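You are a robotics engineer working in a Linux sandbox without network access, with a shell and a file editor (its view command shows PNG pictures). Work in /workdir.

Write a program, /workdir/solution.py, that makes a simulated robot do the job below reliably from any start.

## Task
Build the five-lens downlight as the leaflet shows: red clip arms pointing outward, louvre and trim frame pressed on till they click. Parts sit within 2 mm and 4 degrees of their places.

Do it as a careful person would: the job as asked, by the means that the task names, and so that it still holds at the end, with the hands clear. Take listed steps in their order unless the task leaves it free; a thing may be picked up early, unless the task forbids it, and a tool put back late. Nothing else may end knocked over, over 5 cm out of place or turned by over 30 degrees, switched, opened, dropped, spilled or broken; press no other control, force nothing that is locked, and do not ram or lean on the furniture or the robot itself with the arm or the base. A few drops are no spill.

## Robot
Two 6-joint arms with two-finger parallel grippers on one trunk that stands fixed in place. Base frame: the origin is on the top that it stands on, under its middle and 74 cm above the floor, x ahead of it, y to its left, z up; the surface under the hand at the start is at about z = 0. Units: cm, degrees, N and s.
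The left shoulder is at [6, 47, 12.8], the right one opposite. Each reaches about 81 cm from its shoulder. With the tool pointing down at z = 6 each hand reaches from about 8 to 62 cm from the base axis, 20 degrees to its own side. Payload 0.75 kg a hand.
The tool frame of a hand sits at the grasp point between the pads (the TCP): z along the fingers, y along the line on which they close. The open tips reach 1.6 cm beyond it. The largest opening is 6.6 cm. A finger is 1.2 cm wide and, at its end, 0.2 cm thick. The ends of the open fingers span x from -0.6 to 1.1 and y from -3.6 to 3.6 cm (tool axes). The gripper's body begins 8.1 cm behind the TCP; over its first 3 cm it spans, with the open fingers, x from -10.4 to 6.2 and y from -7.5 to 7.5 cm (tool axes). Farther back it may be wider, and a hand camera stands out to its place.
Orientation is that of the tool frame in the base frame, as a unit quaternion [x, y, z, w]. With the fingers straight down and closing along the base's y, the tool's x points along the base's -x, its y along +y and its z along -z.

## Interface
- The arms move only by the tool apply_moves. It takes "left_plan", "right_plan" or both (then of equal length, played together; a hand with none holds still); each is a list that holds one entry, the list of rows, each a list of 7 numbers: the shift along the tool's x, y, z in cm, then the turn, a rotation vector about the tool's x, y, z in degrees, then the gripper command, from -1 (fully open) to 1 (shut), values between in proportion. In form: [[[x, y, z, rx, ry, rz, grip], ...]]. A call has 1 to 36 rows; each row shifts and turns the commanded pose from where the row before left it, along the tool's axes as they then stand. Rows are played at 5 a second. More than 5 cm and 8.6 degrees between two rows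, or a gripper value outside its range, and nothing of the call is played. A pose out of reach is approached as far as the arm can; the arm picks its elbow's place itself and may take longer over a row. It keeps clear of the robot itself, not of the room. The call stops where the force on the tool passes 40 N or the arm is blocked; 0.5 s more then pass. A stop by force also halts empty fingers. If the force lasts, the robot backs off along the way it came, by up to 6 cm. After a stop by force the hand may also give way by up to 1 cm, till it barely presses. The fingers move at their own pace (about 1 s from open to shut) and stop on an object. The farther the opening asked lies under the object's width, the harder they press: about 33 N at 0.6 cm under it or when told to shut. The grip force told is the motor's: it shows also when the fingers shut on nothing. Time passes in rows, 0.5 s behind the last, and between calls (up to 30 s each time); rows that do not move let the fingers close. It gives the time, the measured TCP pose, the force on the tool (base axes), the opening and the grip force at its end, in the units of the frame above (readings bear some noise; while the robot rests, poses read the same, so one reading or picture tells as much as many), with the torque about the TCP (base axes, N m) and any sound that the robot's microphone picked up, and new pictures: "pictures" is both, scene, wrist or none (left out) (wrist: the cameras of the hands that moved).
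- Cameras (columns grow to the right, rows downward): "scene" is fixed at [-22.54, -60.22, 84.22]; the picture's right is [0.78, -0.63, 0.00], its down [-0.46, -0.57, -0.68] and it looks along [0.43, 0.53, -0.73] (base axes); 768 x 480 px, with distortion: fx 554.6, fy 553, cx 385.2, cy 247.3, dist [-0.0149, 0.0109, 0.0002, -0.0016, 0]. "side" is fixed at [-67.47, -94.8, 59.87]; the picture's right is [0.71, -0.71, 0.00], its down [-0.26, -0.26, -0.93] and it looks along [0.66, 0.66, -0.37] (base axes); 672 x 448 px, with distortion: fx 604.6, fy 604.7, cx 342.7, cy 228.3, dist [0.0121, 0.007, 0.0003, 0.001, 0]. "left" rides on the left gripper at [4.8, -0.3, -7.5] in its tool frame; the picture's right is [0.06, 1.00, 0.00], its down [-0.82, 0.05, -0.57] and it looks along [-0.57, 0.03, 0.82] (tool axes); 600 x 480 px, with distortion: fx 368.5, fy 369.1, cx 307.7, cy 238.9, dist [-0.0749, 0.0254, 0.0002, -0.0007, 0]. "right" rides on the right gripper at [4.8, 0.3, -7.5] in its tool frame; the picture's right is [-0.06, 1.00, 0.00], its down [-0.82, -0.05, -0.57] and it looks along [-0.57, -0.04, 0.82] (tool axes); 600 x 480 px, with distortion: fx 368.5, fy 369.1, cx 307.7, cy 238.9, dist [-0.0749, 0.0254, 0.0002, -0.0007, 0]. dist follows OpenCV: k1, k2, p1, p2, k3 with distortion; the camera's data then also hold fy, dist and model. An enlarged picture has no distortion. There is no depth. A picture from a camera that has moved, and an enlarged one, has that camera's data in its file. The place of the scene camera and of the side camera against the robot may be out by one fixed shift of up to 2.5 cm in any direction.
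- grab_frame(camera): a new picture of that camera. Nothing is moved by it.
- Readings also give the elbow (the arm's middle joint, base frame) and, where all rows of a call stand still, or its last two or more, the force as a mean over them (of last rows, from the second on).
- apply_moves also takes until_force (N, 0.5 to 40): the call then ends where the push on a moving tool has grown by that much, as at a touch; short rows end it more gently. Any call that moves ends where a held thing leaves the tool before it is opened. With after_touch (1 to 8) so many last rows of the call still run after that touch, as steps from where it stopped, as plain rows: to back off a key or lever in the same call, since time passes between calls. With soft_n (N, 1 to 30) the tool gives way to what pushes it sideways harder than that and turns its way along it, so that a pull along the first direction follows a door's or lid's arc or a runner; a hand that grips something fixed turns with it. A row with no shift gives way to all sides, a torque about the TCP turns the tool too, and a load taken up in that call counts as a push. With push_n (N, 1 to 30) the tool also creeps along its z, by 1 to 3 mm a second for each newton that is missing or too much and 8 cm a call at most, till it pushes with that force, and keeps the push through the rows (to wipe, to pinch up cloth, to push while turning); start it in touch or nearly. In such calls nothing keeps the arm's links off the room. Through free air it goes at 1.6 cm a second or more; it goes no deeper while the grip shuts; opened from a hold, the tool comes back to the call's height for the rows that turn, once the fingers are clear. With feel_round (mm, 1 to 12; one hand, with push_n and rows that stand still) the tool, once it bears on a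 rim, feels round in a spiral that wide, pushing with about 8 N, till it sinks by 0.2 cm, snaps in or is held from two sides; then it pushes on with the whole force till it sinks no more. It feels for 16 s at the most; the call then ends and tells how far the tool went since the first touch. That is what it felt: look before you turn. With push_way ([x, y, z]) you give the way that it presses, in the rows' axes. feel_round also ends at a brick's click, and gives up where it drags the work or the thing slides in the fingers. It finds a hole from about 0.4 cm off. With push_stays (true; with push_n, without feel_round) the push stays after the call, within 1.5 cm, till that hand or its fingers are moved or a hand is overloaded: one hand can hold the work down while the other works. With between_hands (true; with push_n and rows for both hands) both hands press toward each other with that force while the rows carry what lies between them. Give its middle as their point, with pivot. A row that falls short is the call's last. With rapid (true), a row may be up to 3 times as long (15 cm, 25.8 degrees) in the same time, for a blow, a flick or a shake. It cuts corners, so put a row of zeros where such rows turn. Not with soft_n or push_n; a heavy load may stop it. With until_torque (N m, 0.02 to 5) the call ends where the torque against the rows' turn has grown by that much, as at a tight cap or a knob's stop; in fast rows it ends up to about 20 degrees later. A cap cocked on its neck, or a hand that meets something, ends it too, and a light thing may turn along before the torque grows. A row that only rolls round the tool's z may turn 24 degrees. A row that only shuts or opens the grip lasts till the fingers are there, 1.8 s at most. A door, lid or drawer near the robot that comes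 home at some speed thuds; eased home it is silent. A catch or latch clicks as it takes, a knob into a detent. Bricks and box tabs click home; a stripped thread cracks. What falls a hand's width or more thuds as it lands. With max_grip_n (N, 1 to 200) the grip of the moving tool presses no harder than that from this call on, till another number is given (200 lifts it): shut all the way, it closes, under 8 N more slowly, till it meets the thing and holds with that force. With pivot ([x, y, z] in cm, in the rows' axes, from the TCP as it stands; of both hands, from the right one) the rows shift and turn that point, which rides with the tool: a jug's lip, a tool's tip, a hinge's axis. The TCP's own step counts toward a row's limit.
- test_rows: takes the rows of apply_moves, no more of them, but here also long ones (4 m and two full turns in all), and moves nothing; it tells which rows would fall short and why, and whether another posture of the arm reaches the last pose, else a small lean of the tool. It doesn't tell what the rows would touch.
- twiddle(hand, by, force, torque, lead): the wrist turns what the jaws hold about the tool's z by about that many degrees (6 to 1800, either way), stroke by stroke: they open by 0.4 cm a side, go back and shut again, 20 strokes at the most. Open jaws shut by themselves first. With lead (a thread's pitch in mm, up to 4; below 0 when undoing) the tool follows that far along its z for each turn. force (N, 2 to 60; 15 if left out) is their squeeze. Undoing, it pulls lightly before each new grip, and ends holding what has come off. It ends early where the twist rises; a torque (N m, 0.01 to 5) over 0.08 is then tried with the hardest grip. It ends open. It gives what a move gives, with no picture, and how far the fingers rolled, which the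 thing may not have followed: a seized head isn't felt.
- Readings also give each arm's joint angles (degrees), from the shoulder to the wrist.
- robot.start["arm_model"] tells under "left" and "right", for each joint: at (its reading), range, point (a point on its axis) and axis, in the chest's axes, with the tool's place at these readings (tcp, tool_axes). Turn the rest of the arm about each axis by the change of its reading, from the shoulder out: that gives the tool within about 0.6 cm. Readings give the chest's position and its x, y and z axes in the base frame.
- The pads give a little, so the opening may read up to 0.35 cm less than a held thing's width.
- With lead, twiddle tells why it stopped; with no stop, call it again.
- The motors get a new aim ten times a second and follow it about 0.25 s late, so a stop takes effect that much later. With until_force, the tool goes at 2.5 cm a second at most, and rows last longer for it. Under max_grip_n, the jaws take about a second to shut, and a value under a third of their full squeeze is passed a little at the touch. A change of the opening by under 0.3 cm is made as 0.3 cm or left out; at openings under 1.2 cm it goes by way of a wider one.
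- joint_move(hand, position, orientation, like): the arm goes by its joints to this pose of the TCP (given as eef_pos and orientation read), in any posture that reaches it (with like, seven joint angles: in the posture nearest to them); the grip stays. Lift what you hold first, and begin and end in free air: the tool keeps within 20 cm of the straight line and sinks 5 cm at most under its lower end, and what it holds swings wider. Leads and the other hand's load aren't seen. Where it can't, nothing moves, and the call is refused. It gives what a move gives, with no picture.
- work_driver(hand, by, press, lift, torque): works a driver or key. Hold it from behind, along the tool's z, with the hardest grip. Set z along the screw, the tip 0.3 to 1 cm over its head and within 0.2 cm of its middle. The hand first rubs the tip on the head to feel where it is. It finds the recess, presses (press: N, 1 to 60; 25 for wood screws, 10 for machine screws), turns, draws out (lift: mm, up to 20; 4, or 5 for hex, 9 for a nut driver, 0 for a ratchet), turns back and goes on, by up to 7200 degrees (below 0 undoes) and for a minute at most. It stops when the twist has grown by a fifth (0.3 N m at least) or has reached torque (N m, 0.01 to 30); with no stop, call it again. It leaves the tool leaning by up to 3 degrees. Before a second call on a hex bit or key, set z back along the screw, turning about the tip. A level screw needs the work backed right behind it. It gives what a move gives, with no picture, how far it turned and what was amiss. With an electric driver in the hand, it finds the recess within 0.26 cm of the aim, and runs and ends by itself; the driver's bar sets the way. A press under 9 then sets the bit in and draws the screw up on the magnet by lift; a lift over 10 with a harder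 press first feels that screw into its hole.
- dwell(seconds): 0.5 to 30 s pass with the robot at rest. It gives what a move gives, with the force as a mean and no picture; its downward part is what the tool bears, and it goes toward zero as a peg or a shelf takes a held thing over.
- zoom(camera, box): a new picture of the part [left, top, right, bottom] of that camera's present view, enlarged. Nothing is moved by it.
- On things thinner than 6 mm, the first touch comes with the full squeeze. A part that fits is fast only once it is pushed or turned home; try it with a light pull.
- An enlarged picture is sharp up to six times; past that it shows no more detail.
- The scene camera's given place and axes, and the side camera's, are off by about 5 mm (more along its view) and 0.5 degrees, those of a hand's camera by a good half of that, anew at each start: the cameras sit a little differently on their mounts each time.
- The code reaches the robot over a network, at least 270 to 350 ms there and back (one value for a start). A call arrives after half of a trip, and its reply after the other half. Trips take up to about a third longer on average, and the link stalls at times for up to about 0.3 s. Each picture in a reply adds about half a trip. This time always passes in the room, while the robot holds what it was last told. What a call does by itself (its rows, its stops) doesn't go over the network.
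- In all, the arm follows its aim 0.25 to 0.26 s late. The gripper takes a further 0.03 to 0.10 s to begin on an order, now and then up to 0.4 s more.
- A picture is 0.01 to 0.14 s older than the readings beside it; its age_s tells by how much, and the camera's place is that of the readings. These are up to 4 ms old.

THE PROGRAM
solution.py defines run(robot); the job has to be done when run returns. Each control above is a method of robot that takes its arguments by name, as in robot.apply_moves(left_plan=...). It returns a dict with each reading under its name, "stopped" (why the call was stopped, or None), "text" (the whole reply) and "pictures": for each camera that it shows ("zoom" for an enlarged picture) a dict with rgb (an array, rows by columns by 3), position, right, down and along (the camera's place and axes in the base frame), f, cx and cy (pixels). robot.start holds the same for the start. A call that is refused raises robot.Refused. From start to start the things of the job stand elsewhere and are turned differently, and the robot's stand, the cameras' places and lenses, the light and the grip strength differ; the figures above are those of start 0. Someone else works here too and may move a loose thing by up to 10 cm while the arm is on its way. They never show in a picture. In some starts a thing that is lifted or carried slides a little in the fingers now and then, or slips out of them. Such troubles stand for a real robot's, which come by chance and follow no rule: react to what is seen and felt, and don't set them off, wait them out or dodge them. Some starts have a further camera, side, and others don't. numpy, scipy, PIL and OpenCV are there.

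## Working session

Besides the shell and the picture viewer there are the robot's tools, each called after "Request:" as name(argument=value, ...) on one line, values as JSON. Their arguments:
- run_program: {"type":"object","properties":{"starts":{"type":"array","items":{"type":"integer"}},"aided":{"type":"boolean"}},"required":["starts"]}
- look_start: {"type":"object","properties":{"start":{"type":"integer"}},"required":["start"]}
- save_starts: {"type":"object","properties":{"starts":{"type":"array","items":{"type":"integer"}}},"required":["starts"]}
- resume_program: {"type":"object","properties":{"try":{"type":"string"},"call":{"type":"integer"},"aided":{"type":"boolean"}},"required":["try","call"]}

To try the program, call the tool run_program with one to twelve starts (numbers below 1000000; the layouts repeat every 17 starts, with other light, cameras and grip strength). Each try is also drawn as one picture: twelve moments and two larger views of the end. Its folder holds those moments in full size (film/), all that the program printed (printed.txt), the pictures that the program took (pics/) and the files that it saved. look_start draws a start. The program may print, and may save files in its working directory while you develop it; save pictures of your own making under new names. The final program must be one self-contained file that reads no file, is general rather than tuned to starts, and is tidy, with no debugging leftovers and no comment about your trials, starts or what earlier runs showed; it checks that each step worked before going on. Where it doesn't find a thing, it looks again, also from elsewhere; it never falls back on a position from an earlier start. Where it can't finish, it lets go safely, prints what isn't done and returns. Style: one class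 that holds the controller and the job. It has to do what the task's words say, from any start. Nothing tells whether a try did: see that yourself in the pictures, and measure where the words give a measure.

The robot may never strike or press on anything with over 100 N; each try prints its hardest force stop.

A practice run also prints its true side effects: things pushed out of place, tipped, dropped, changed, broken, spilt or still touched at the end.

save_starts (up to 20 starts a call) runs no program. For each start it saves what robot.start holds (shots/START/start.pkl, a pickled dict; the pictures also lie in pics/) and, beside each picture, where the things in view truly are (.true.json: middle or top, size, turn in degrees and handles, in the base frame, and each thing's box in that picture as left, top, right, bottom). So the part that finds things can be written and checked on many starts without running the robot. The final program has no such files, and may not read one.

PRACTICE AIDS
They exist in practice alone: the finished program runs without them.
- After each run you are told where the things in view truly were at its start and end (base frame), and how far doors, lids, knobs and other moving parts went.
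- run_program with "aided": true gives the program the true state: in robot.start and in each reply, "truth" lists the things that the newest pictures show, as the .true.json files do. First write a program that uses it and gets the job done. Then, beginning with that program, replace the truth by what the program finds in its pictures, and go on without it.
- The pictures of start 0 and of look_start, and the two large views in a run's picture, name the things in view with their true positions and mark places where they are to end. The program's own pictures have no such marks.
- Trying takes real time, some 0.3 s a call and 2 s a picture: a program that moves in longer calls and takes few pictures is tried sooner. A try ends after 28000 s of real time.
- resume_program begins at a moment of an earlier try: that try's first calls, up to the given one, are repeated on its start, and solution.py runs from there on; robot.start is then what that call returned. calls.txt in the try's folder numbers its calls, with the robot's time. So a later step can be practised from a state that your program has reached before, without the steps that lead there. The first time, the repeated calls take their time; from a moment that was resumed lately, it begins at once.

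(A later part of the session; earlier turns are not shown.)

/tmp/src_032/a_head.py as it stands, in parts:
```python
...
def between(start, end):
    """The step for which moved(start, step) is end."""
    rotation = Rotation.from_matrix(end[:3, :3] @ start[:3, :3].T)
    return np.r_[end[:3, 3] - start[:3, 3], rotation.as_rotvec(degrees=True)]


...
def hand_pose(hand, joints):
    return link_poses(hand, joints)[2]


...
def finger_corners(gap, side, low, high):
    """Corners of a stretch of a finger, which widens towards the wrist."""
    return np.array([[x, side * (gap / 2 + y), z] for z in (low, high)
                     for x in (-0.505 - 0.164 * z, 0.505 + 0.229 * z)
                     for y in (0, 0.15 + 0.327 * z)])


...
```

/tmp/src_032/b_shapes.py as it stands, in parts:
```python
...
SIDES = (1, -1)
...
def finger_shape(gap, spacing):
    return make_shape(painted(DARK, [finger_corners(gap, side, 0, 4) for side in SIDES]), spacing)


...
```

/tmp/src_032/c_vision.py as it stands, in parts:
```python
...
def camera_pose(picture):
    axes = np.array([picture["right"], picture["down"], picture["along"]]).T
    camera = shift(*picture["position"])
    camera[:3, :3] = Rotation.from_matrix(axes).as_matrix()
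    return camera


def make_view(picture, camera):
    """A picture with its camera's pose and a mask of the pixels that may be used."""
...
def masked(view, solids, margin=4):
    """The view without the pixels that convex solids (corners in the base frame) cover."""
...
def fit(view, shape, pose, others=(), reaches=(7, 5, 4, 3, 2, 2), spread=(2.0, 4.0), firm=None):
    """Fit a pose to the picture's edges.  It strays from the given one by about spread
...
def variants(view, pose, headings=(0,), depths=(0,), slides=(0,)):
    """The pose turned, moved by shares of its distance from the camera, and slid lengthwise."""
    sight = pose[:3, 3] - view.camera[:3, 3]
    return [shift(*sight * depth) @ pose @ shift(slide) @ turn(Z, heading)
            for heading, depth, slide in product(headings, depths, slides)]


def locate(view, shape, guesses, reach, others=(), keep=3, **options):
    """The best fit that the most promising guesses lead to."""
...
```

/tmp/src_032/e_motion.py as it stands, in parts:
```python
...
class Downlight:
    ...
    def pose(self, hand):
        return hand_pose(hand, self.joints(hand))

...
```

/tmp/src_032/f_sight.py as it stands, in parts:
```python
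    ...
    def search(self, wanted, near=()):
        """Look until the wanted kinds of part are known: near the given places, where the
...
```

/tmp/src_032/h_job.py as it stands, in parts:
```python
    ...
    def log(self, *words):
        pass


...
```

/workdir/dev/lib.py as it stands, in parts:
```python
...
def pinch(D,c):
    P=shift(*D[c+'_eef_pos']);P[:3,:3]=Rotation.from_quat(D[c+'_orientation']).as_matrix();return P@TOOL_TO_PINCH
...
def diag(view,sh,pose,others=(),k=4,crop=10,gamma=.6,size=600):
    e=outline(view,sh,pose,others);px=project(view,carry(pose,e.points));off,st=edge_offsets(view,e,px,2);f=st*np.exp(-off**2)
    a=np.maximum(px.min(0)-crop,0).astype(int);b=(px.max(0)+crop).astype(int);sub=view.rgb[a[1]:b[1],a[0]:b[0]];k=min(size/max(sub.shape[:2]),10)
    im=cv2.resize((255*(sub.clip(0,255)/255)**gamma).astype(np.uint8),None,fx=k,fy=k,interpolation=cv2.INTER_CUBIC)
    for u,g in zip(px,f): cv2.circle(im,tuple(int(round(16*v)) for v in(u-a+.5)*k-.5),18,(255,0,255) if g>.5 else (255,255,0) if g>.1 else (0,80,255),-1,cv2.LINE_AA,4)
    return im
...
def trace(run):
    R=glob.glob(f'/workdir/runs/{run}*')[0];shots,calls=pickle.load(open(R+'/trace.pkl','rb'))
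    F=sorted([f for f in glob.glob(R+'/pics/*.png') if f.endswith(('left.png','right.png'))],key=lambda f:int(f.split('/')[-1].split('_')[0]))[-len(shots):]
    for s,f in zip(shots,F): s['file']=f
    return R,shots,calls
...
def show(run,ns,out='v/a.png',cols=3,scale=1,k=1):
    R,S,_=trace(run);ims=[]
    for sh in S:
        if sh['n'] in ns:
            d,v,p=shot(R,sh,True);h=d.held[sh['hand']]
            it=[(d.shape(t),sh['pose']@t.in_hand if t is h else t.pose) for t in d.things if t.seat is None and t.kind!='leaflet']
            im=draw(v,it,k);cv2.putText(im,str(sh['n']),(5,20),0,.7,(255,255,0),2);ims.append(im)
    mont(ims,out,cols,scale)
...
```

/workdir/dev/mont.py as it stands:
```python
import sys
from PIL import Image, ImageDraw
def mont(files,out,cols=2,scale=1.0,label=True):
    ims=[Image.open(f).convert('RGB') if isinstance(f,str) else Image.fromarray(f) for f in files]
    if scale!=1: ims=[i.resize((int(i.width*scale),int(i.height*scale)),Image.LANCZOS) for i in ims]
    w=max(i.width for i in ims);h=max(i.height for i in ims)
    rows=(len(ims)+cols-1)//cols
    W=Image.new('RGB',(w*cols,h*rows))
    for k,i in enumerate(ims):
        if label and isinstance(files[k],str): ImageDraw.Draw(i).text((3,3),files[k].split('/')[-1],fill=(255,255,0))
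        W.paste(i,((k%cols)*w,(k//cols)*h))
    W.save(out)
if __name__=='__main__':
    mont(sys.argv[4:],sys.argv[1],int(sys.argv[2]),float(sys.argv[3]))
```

View /workdir/v/a.png

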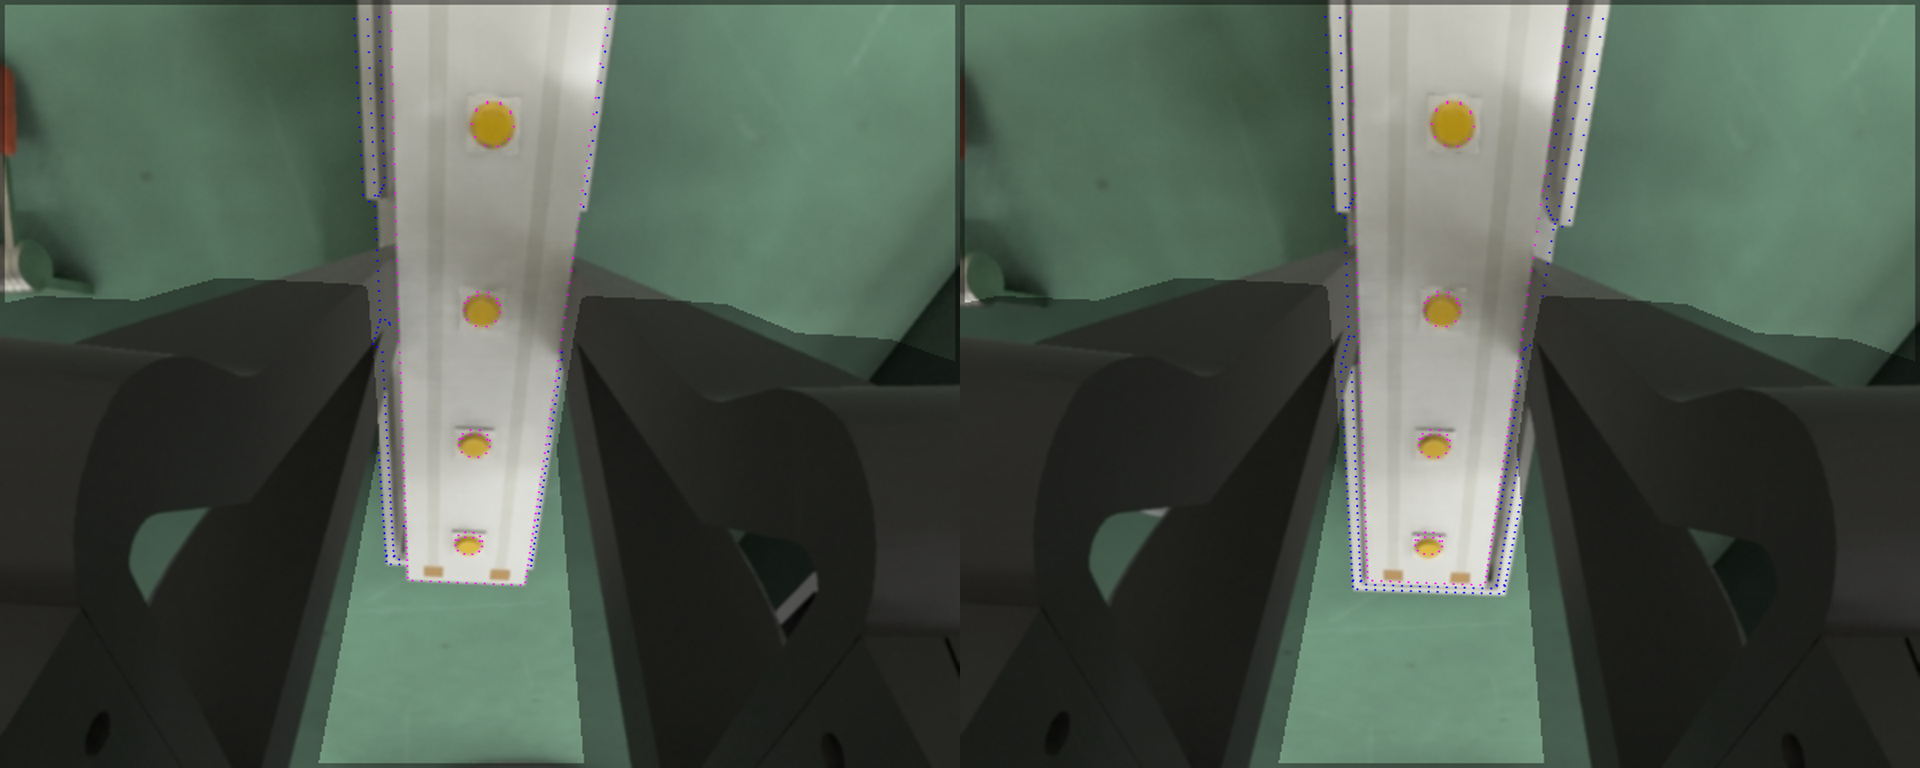

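```bash
cd /workdir && python3 - <<'E'
exec(open('dev/lib.py').read())
R,S,C=trace('032_start65')
for n,k,o,aim in C:
    if 126<=n<=133 or 155<=n<=161 or 287<=n<=293 or 366<=n<=373:
        P=pinch(o,'left');A=hand_pose('left',aim['left'])
        print(n,P[:3,3],'aim',A[:3,3],o['left_wrist_force'],o['left_torque'],o['left_finger_gap'])
R,S,C=trace('032_start68')
for n,k,o,aim in C:
    if 183<=n<=190:
        P=pinch(o,'right');A=hand_pose('right',aim['right'])
        print(n,P[:3,3],'aim',A[:3,3],o['right_wrist_force'],o['right_torque'],o['right_joint angles'] if 'right_joint angles' in o else [v for k,v in o.items() if 'right_joint' in k])
show('032_start68',[169,174,184],cols=3)
E
```

```text
126 [28.43 -3.46  2.85] aim [29.16 -3.49  4.32] [-0.6, 2.8, -0.2] [-0.07, 0.04, -0.1] 2.5
127 [28.41 -3.16  2.48] aim [29.16 -3.49  4.32] [1.2, -3.7, 1.8] [0.02, 0.05, -0.06] 2.5
128 [28.43 -3.05  2.26] aim [29.51 -2.82  3.66] [4.1, -10.7, 8.2] [0.3, 0.01, -0.11] 2.5
129 [28.44 -3.05  2.26] aim [29.46 -2.62  3.06] [0.9, -1.9, 9.2] [0.3, 0.05, -0.11] 2.5
130 [28.45 -3.18  2.12] aim [29.41 -2.77  2.74] [0.6, -0.9, 9.6] [0.13, -0.02, -0.07] 2.5
131 [28.45 -3.18  2.12] aim [29.35 -2.63  2.32] [2.1, -6.4, 13.7] [0.35, 0.05, -0.08] 2.5
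132 [28.45 -3.18  2.12] aim [29.32 -2.54  1.97] [0.7, -3.4, 10.5] [0.14, -0.05, -0.08] 2.5
133 [28.45 -3.18  2.12] aim [29.35 -2.63  2.32] [0.6, -2.5, 9.8] [0.13, 0.01, -0.08] 2.5
155 [28.48 -3.13  2.82] aim [29.79 -3.25  5.12] [-3.0, 5.0, -2.8] [-0.12, -0.03, -0.03] 2.5
156 [28.47 -2.97  2.3 ] aim [29.79 -3.25  5.12] [-3.1, 6.4, 1.5] [-0.04, -0.07, 0.07] 2.5
157 [28.43 -2.99  2.22] aim [29.53 -2.88  3.57] [-3.2, 8.1, 3.8] [0.04, 0.02, 0.06] 2.5
158 [28.47 -3.16  2.15] aim [29.01 -3.11  3.13] [2.6, -4.8, 10.0] [0.09, 0.07, 0.01] 2.5
159 [28.48 -3.21  2.14] aim [29.02 -3.22  2.82] [1.3, -1.8, 10.2] [0.15, 0.15, 0.07] 2.5
160 [28.49 -3.2   2.14] aim [28.99 -3.12  2.45] [-0.2, 1.7, 4.4] [-0.16, -0.04, 0.09] 2.5
161 [28.49 -3.2   2.14] aim [29.01 -3.11  3.13] [0.3, 1.0, 3.5] [-0.2, -0.01, 0.07] 2.5
287 [28.61 -3.16  2.67] aim [29.54 -3.56  5.22] [2.0, -1.3, -4.2] [0.0, -0.04, -0.11] 2.5
288 [28.48 -3.05  2.26] aim [29.54 -3.56  5.22] [0.7, -2.8, 2.4] [0.12, 0.06, 0.03] 2.5
289 [28.55 -3.11  2.17] aim [29.27 -2.99  3.1 ] [-0.1, -1.8, 4.6] [0.16, 0.12, 0.11] 2.5
290 [28.56 -3.14  2.14] aim [29.83 -2.66  2.63] [1.3, -3.9, 11.0] [0.25, 0.03, 0.12] 2.5
291 [28.55 -3.15  2.14] aim [29.86 -2.64  2.28] [1.6, -7.4, 12.7] [0.4, 0.02, 0.12] 2.5
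292 [28.56 -3.13  2.14] aim [29.84 -2.59  1.96] [-5.2, 8.6, 3.0] [-0.08, -0.11, 0.1] 2.5
293 [28.56 -3.13  2.14] aim [29.83 -2.66  2.63] [-4.5, 7.9, 3.7] [-0.14, -0.08, 0.13] 2.5
366 [28.38 -3.03  3.04] aim [29.57 -2.7   3.77] [-0.7, 2.0, 1.4] [0.09, 0.0, -0.05] 2.5
367 [28.44 -3.01  2.55] aim [29.57 -2.7   3.77] [1.1, -2.2, 2.9] [0.13, 0.01, -0.08] 2.5
368 [28.33 -2.89  2.15] aim [29.56 -2.66  3.2 ] [-1.7, 7.3, 2.7] [-0.2, 0.03, -0.15] 2.5
369 [28.33 -2.9   2.13] aim [28.94 -2.77  2.7 ] [-1.8, 3.1, 7.9] [0.09, 0.01, 0.07] 2.5
370 [28.36 -2.96  2.12] aim [29.49 -2.57  2.32] [1.2, -4.1, 12.8] [0.09, 0.1, 0.02] 2.47
371 [28.4  -3.03  2.16] aim [29.48 -2.55  2.04] [1.4, -2.0, 14.8] [0.09, 0.1, -0.01] 2.47
372 [28.36 -2.94  2.14] aim [29.47 -2.52  1.76] [-2.2, 4.4, 2.6] [-0.2, -0.04, -0.07] 2.5
373 [28.36 -2.94  2.14] aim [28.94 -2.77  2.7 ] [-1.3, 5.3, 4.2] [-0.19, -0.01, -0.12] 2.5
183 [  2.74 -27.24   0.81] aim [  2.77 -26.01   0.98] [-0.8, 0.5, -3.6] [0.06, -0.06, 0.06] [59.0, 3.3, 0.0, 146.7, 41.6, 62.3, 49.0]
184 [  2.75 -27.23   0.8 ] aim [  2.99 -25.62   1.05] [-1.3, 0.5, -2.7] [0.1, -0.05, 0.06] [59.0, 3.3, 0.0, 146.7, 41.6, 62.3, 49.0]
185 [  2.77 -27.18   0.78] aim [  2.99 -25.62   1.05] [6.7, -1.0, 10.6] [0.21, -0.09, -0.01] [59.0, 3.3, 0.0, 146.7, 41.6, 62.2, 49.1]
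186 [  2.76 -27.14   0.77] aim [  2.28 -26.07   0.67] [12.1, -4.6, 18.6] [0.31, -0.17, -0.1] [58.9, 3.2, 0.0, 146.8, 41.9, 62.0, 49.1]
187 [  2.76 -27.13   0.76] aim [  2.   -26.06   0.56] [16.6, -8.5, 23.7] [0.24, -0.16, -0.22] [58.9, 3.2, 0.0, 146.8, 41.9, 62.0, 49.2]
188 [  2.76 -27.12   0.75] aim [  1.7  -26.1    0.45] [20.2, -9.7, 29.3] [0.31, -0.17, -0.43] [59.0, 3.2, 0.0, 146.8, 41.9, 61.9, 49.2]
189 [  2.75 -27.18   0.77] aim [  1.41 -26.14   0.36] [0.5, -1.2, 3.7] [0.12, -0.06, -0.1] [59.1, 3.0, 0.0, 146.8, 41.7, 61.9, 49.0]
190 [  2.93 -27.16   9.75] aim [  2.78 -26.4    0.83] [-1.3, 0.7, -5.7] [0.16, -0.03, -0.05] [59.1, -14.5, 0.0, 140.5, 36.1, 79.8, 65.8]
```

View /workdir/v/a.png

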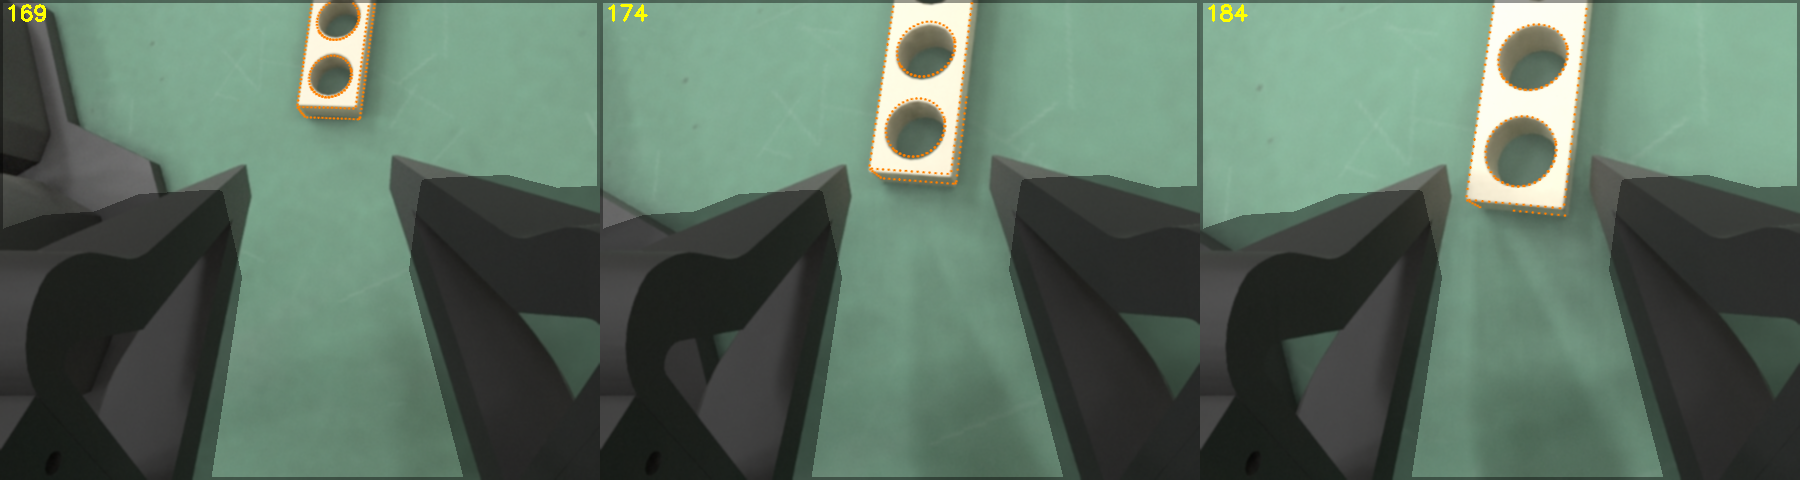

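```bash
cd /workdir && cat > /tmp/u3.py <<'E'
import glob,re,sys,numpy as np
np.set_printoptions(precision=2,suppress=True)
for kind in sys.argv[1:]:
  print('==',kind)
  for f in sorted(glob.glob('/workdir/runs/0[23][0-9]_*/log.txt')):
    if int(f.split('/')[3][:3])<29: continue
    k=None;ih=None;L=open(f).read().split('\n');out=[]
    for i,l in enumerate(L):
        if '== add' in l: k=l.split()[-1]
        if k!=kind: continue
        num=lambda l:np.array(re.search(r'\[(.*?)\]',l).group(1).split(),float)
        if 'in hand' in l: ih=num(l)
        elif '  hold' in l and ih is not None: ih[:3]-=num(l)[:3]
        elif 'lowered' in l:
            e=num(l);out.append('%.2f/%.2f/%.2f%s'%(ih[2],e[2],e[2]+ih[2],'X' if 'SETBACK' in L[i+1] else ''))
    print(f.split('/')[3],*out)
E
python3 /tmp/u3.py board carrier
```

```text
== board
029_start34 -0.51/0.53/0.02
029_start37 -0.69/0.68/-0.01
029_start40 -0.18/0.26/0.08
029_start41
029_start42 -0.64/0.67/0.03X -0.65/0.72/0.07
029_start45 -0.63/0.72/0.09
029_start48 -0.58/0.63/0.05
029_start49 -0.64/0.71/0.07
029_start50 -0.58/0.61/0.03
030_start11 -0.49/0.55/0.06
030_start41 -0.75/0.72/-0.03
030_start42 -0.62/0.61/-0.01
030_start50 -0.72/0.77/0.05X -0.74/0.80/0.06X -0.82/0.82/0.00
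030_start52 -0.57/0.67/0.10
030_start54 -0.35/0.34/-0.01
030_start55 -0.68/0.70/0.02
030_start56 -0.37/0.42/0.05
032_start57 -0.64/0.71/0.07
032_start60 -0.73/0.73/0.00X -0.74/0.78/0.04
032_start61 -0.60/0.59/-0.01X -0.60/0.61/0.01
032_start63 -0.74/0.83/0.09
032_start64 -0.57/0.63/0.06
032_start65 -0.68/0.98/0.30X -0.69/1.00/0.31X -0.68/0.96/0.28X -0.62/0.93/0.31X -0.63/0.93/0.30X -0.64/0.93/0.29X -0.23/0.54/0.31
032_start66 -0.71/0.72/0.01
032_start68 -0.61/0.59/-0.02
== carrier
029_start34 0.20/-0.02/0.18
029_start37 0.03/-0.01/0.02
029_start40 0.43/-0.06/0.37
029_start41
029_start42 0.10/-0.10/0.00
029_start45 0.12/0.41/0.53X 0.20/-0.04/0.16
029_start48
029_start49 -0.03/0.00/-0.03
029_start50 -0.06/-0.01/-0.07
030_start11 0.08/0.07/0.15
030_start41 0.30/0.03/0.33
030_start42 0.30/-0.02/0.28
030_start50 0.16/0.02/0.18
030_start52 0.01/-0.05/-0.04
030_start54 0.11/0.76/0.87X 0.07/0.07/0.14
030_start55 0.10/0.02/0.12
030_start56 0.06/-0.03/0.03
032_start57 0.14/0.08/0.22
032_start60 0.30/-0.07/0.23
032_start61 0.04/-0.10/-0.06
032_start63 0.16/-0.03/0.13
032_start64 0.20/-0.00/0.20
032_start65 0.51/-0.13/0.38
032_start66 0.12/0.36/0.48
032_start68 0.14/-0.05/0.09
```

```bash
cd /workdir && cat > /tmp/u4.py <<'E'
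exec(open('/workdir/dev/lib.py').read())
ims=[]
for R in sorted(glob.glob('/workdir/runs/03[02]_*')):
    R,S,C=trace(R.split('/')[-1]);o=R.split('/')[-1]
    for sh in S[:2]:
        p=dict(sh['picture'],rgb=np.array(Image.open(sh['file']).convert('RGB')));mount=inv(sh['pose'])@camera_pose(p);gap=sh['gap']
        view = masked(make_view(p, mount), [finger_corners(gap, side, 3.2, 7.2) for side in SIDES])
        f=locate(view, finger_shape(gap, 0.05), variants(view, np.eye(4), depths=(-0.05, 0, 0.05)), 21, spread=(1.0, 0.01))
        o+='  %s %.2f %s'%(sh['hand'],f.support,f.pose[:3,3])
        if '65' in R: ims.append(diag(view,finger_shape(gap,.05),f.pose,size=1200))
    print(o)
mont(ims,'v/a.png',1,1)
E
python3 /tmp/u4.py
```

```text
030_start11  left 0.84 [0.05 0.09 0.04]  right 0.82 [0.49 0.15 0.15]
030_start41  left 0.92 [-0.26 -0.02 -0.1 ]  right 0.72 [ 0.19 -0.09  0.12]
030_start42  left 0.82 [0.17 0.35 0.43]  right 0.81 [ 0.2  -0.22  0.39]
030_start50  left 0.81 [-0.5   0.12 -0.12]  right 0.80 [0.36 0.14 0.56]
030_start52  left 0.77 [-0.32 -0.09 -0.04]  right 0.85 [0.05 0.03 0.57]
030_start54  left 0.89 [-0.13  0.31  0.37]  right 0.92 [-0.05  0.05 -0.09]
030_start55  left 0.83 [-0.01  0.    0.08]  right 0.76 [0.69 0.6  0.62]
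030_start56  left 0.88 [-0.06 -0.21 -0.03]  right 0.81 [-0.1  0.2 -0.3]
032_start57  left 0.90 [-0.12 -0.17 -0.25]  right 0.96 [-0.13  0.   -0.05]
032_start60  left 0.89 [ 0.08  0.22 -0.25]  right 0.94 [-0.12  0.07 -0.07]
032_start61  left 0.95 [0.13 0.2  0.5 ]  right 0.88 [-0.25  0.03  0.29]
032_start63  left 0.73 [-0.25  0.35 -0.33]  right 0.66 [ 0.19 -0.08 -0.05]
032_start64  left 0.86 [ 0.36 -0.04  0.47]  right 0.82 [ 0.08 -0.29 -0.22]
032_start65  left 0.72 [0.18 0.26 0.23]  right 0.92 [-0.01 -0.3   0.12]
032_start66  left 0.90 [-0.35  0.1  -0.3 ]  right 0.59 [-0.26  0.02 -0.87]
032_start68  left 0.92 [0.06 0.1  0.4 ]  right 0.79 [-0.   -0.23 -0.16]
```

View /workdir/v/a.png

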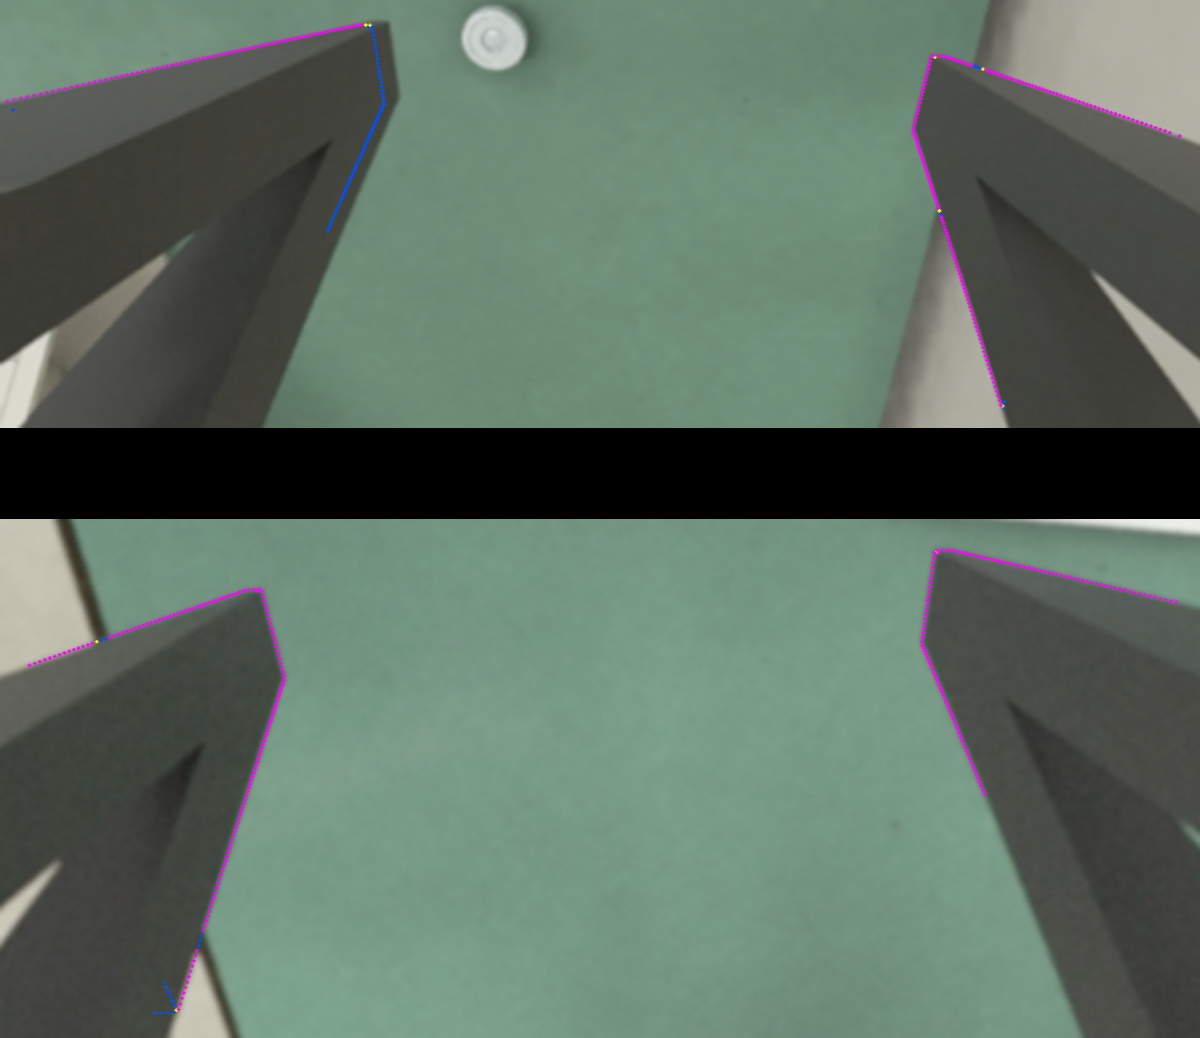

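```bash
cd /workdir && cat > /tmp/u4.py <<'E'
exec(open('/workdir/dev/lib.py').read())
ims=[]
for R in sorted(glob.glob('/workdir/runs/029_*')+glob.glob('/workdir/runs/03[02]_*')):
    R,S,C=trace(R.split('/')[-1]);o=R.split('/')[-1]
    for sh in S[:2]:
        p=dict(sh['picture'],rgb=np.array(Image.open(sh['file']).convert('RGB')));mount=inv(sh['pose'])@camera_pose(p);gap=sh['gap']
        view = masked(make_view(p, mount), [finger_corners(gap, side, 3.2, 7.2) for side in SIDES])
        f=locate(view, finger_shape(gap, 0.05), variants(view, np.eye(4), depths=(-0.05, 0, 0.05)), 21, spread=(1.0, 0.01))
        g=locate(view, finger_shape(gap, 0.05), variants(view, np.eye(4), depths=np.linspace(-.1,.1,11)), 27, keep=6,spread=(1.0, 0.01))
        r=fit(view,finger_shape(gap,.05),g.pose,spread=(1.0,1.5))
        o+='  %s %.2f %.2f %s r %.2f %s'%(sh['hand'],f.support,g.support,(g.pose-f.pose)[:3,3],r.support,between(g.pose,r.pose))
        if g.support<.8: ims.append(diag(view,finger_shape(gap,.05),g.pose,size=800))
    print(o)
mont(ims,'v/a.png',2,1)
E
python3 /tmp/u4.py
```

```text
029_start34  left 0.90 0.90 [ 0. -0.  0.] r 0.95 [-0.02  0.   -0.02 -0.22  0.52  0.14]  right 0.76 0.76 [-0.  0. -0.] r 0.96 [-0.01  0.01 -0.02  0.65  0.3  -0.11]
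029_start37  left 0.88 0.89 [0. 0. 0.] r 0.94 [-0.   -0.   -0.   -0.34  0.01  0.04]  right 0.94 0.95 [0. 0. 0.] r 0.96 [ 0.   -0.   -0.    0.32 -0.06 -0.15]
029_start40  left 0.89 0.89 [-0.  0.  0.] r 0.95 [-0.   -0.01  0.   -0.18  0.08 -0.06]  right 0.82 0.82 [ 0. -0.  0.] r 0.88 [ 0.01 -0.   -0.01  0.24 -0.3  -0.1 ]
029_start41  left 0.92 0.92 [-0. -0. -0.] r 0.94 [-0.01 -0.   -0.01 -0.15  0.3   0.03]
029_start42  left 0.86 0.86 [0. 0. 0.] r 0.95 [-0.    0.01 -0.01  0.21  0.05  0.06]  right 0.76 0.76 [-0. -0. -0.] r 0.92 [-0.    0.01  0.03  0.4   0.12  0.02]
029_start45  left 0.84 0.84 [ 0.  0. -0.] r 0.93 [-0.01 -0.01 -0.01  0.25  0.34 -0.36]  right 0.85 0.85 [ 0. -0.  0.] r 0.94 [-0.01  0.01 -0.01  0.26  0.51  0.06]
029_start48  left 0.77 0.77 [0. 0. 0.] r 0.94 [-0.   -0.02 -0.02 -0.66 -0.14  0.11]  right 0.82 0.82 [0. 0. 0.] r 0.95 [-0.    0.01 -0.02  0.19  0.34  0.25]
029_start49  left 0.76 0.76 [0. 0. 0.] r 0.95 [-0.02 -0.01 -0.04 -0.89  0.27  0.36]  right 0.85 0.84 [ 0. -0. -0.] r 0.88 [-0.01  0.   -0.01  0.25  0.39 -0.11]
029_start50  left 0.81 0.81 [-0. -0. -0.] r 0.93 [-0.02 -0.01 -0.02 -0.13  0.6  -0.22]  right 0.73 0.74 [0. 0. 0.] r 0.93 [ 0.    0.01  0.02  0.31 -0.04  0.08]
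030_start11  left 0.84 0.84 [0. 0. 0.] r 0.93 [-0.   -0.01  0.   -0.08  0.17 -0.16]  right 0.82 0.82 [ 0. -0.  0.] r 0.88 [ 0.01  0.   -0.01  0.37 -0.2  -0.1 ]
030_start41  left 0.92 0.92 [0. 0. 0.] r 0.94 [-0.01 -0.   -0.01 -0.1   0.33  0.01]  right 0.72 0.72 [ 0. -0.  0.] r 0.95 [-0.11  0.12 -0.36  0.41 -0.02  0.26]
030_start42  left 0.82 0.82 [0. 0. 0.] r 0.95 [ 0.    0.01 -0.02  0.23 -0.01  0.09]  right 0.81 0.81 [-0. -0. -0.] r 0.94 [0.   0.01 0.02 0.33 0.01 0.03]
030_start50  left 0.81 0.81 [ 0. -0.  0.] r 0.93 [-0.02 -0.01 -0.01 -0.05  0.72 -0.18]  right 0.80 0.80 [0. 0. 0.] r 0.92 [ 0.    0.01  0.01  0.13 -0.05  0.11]
030_start52  left 0.77 0.77 [-0.   -0.    0.02] r 0.96 [-0.01  0.02 -0.04 -0.09  0.53  0.48]  right 0.85 0.85 [-0.  0. -0.] r 0.95 [ 0.01  0.01  0.01  0.22 -0.37  0.1 ]
030_start54  left 0.89 0.89 [-0.  0. -0.] r 0.94 [-0.01 -0.01 -0.01  0.18  0.25 -0.26]  right 0.92 0.92 [ 0. -0. -0.] r 0.95 [-0.01 -0.   -0.    0.24  0.17 -0.2 ]
030_start55  left 0.83 0.83 [ 0. -0. -0.] r 0.94 [ 0.01  0.01  0.   -0.12 -0.23  0.3 ]  right 0.76 0.77 [-0.  0.  0.] r 0.89 [-0.    0.   -0.04  0.62 -0.29 -0.19]
030_start56  left 0.88 0.88 [0. 0. 0.] r 0.95 [-0.01 -0.   -0.02 -0.52  0.19  0.25]  right 0.81 0.81 [-0.  0. -0.] r 0.90 [-0.01 -0.   -0.01  0.66  0.05 -0.35]
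032_start57  left 0.90 0.90 [-0. -0. -0.] r 0.95 [-0.    0.   -0.01 -0.44  0.1   0.3 ]  right 0.96 0.96 [-0. -0. -0.] r 0.96 [-0.   -0.   -0.    0.01  0.14 -0.04]
032_start60  left 0.89 0.89 [0. 0. 0.] r 0.93 [ 0.01  0.   -0.    0.22 -0.2  -0.04]  right 0.94 0.94 [0. 0. 0.] r 0.96 [-0.   -0.   -0.01  0.27  0.01 -0.2 ]
032_start61  left 0.95 0.95 [-0. -0. -0.] r 0.96 [-0.   -0.    0.    0.02  0.07 -0.04]  right 0.88 0.88 [-0. -0. -0.] r 0.95 [-0.   -0.01 -0.    0.15  0.13 -0.32]
032_start63  left 0.73 0.73 [-0.  0. -0.] r 0.88 [-0.02 -0.01  0.01  0.48  0.34 -0.52]  right 0.66 0.69 [ 0.22 -0.01  0.68] r 0.94 [-0.09  0.11 -0.32  0.22 -0.18  0.34]
032_start64  left 0.86 0.86 [ 0. -0. -0.] r 0.94 [ 0.01  0.   -0.01 -0.11 -0.39  0.09]  right 0.82 0.82 [ 0. -0.  0.] r 0.94 [ 0.01 -0.01  0.   -0.05 -0.3  -0.17]
032_start65  left 0.72 0.72 [0. 0. 0.] r 0.94 [-0.09 -0.1  -0.31  0.02 -0.23 -0.45]  right 0.92 0.92 [-0.  0.  0.] r 0.93 [ 0.    0.    0.   -0.07 -0.09  0.12]
032_start66  left 0.90 0.90 [-0.  0. -0.] r 0.93 [-0.01  0.   -0.01  0.09  0.42  0.01]  right 0.59 0.59 [-0.    0.   -0.01] r 0.92 [-0.01  0.03  0.02  0.69 -0.09  0.08]
032_start68  left 0.92 0.92 [-0.  0.  0.] r 0.93 [-0.    0.   -0.   -0.19  0.07  0.14]  right 0.79 0.79 [-0. -0.  0.] r 0.94 [-0.01  0.01  0.02 -0.33 -0.04  0.44]
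```

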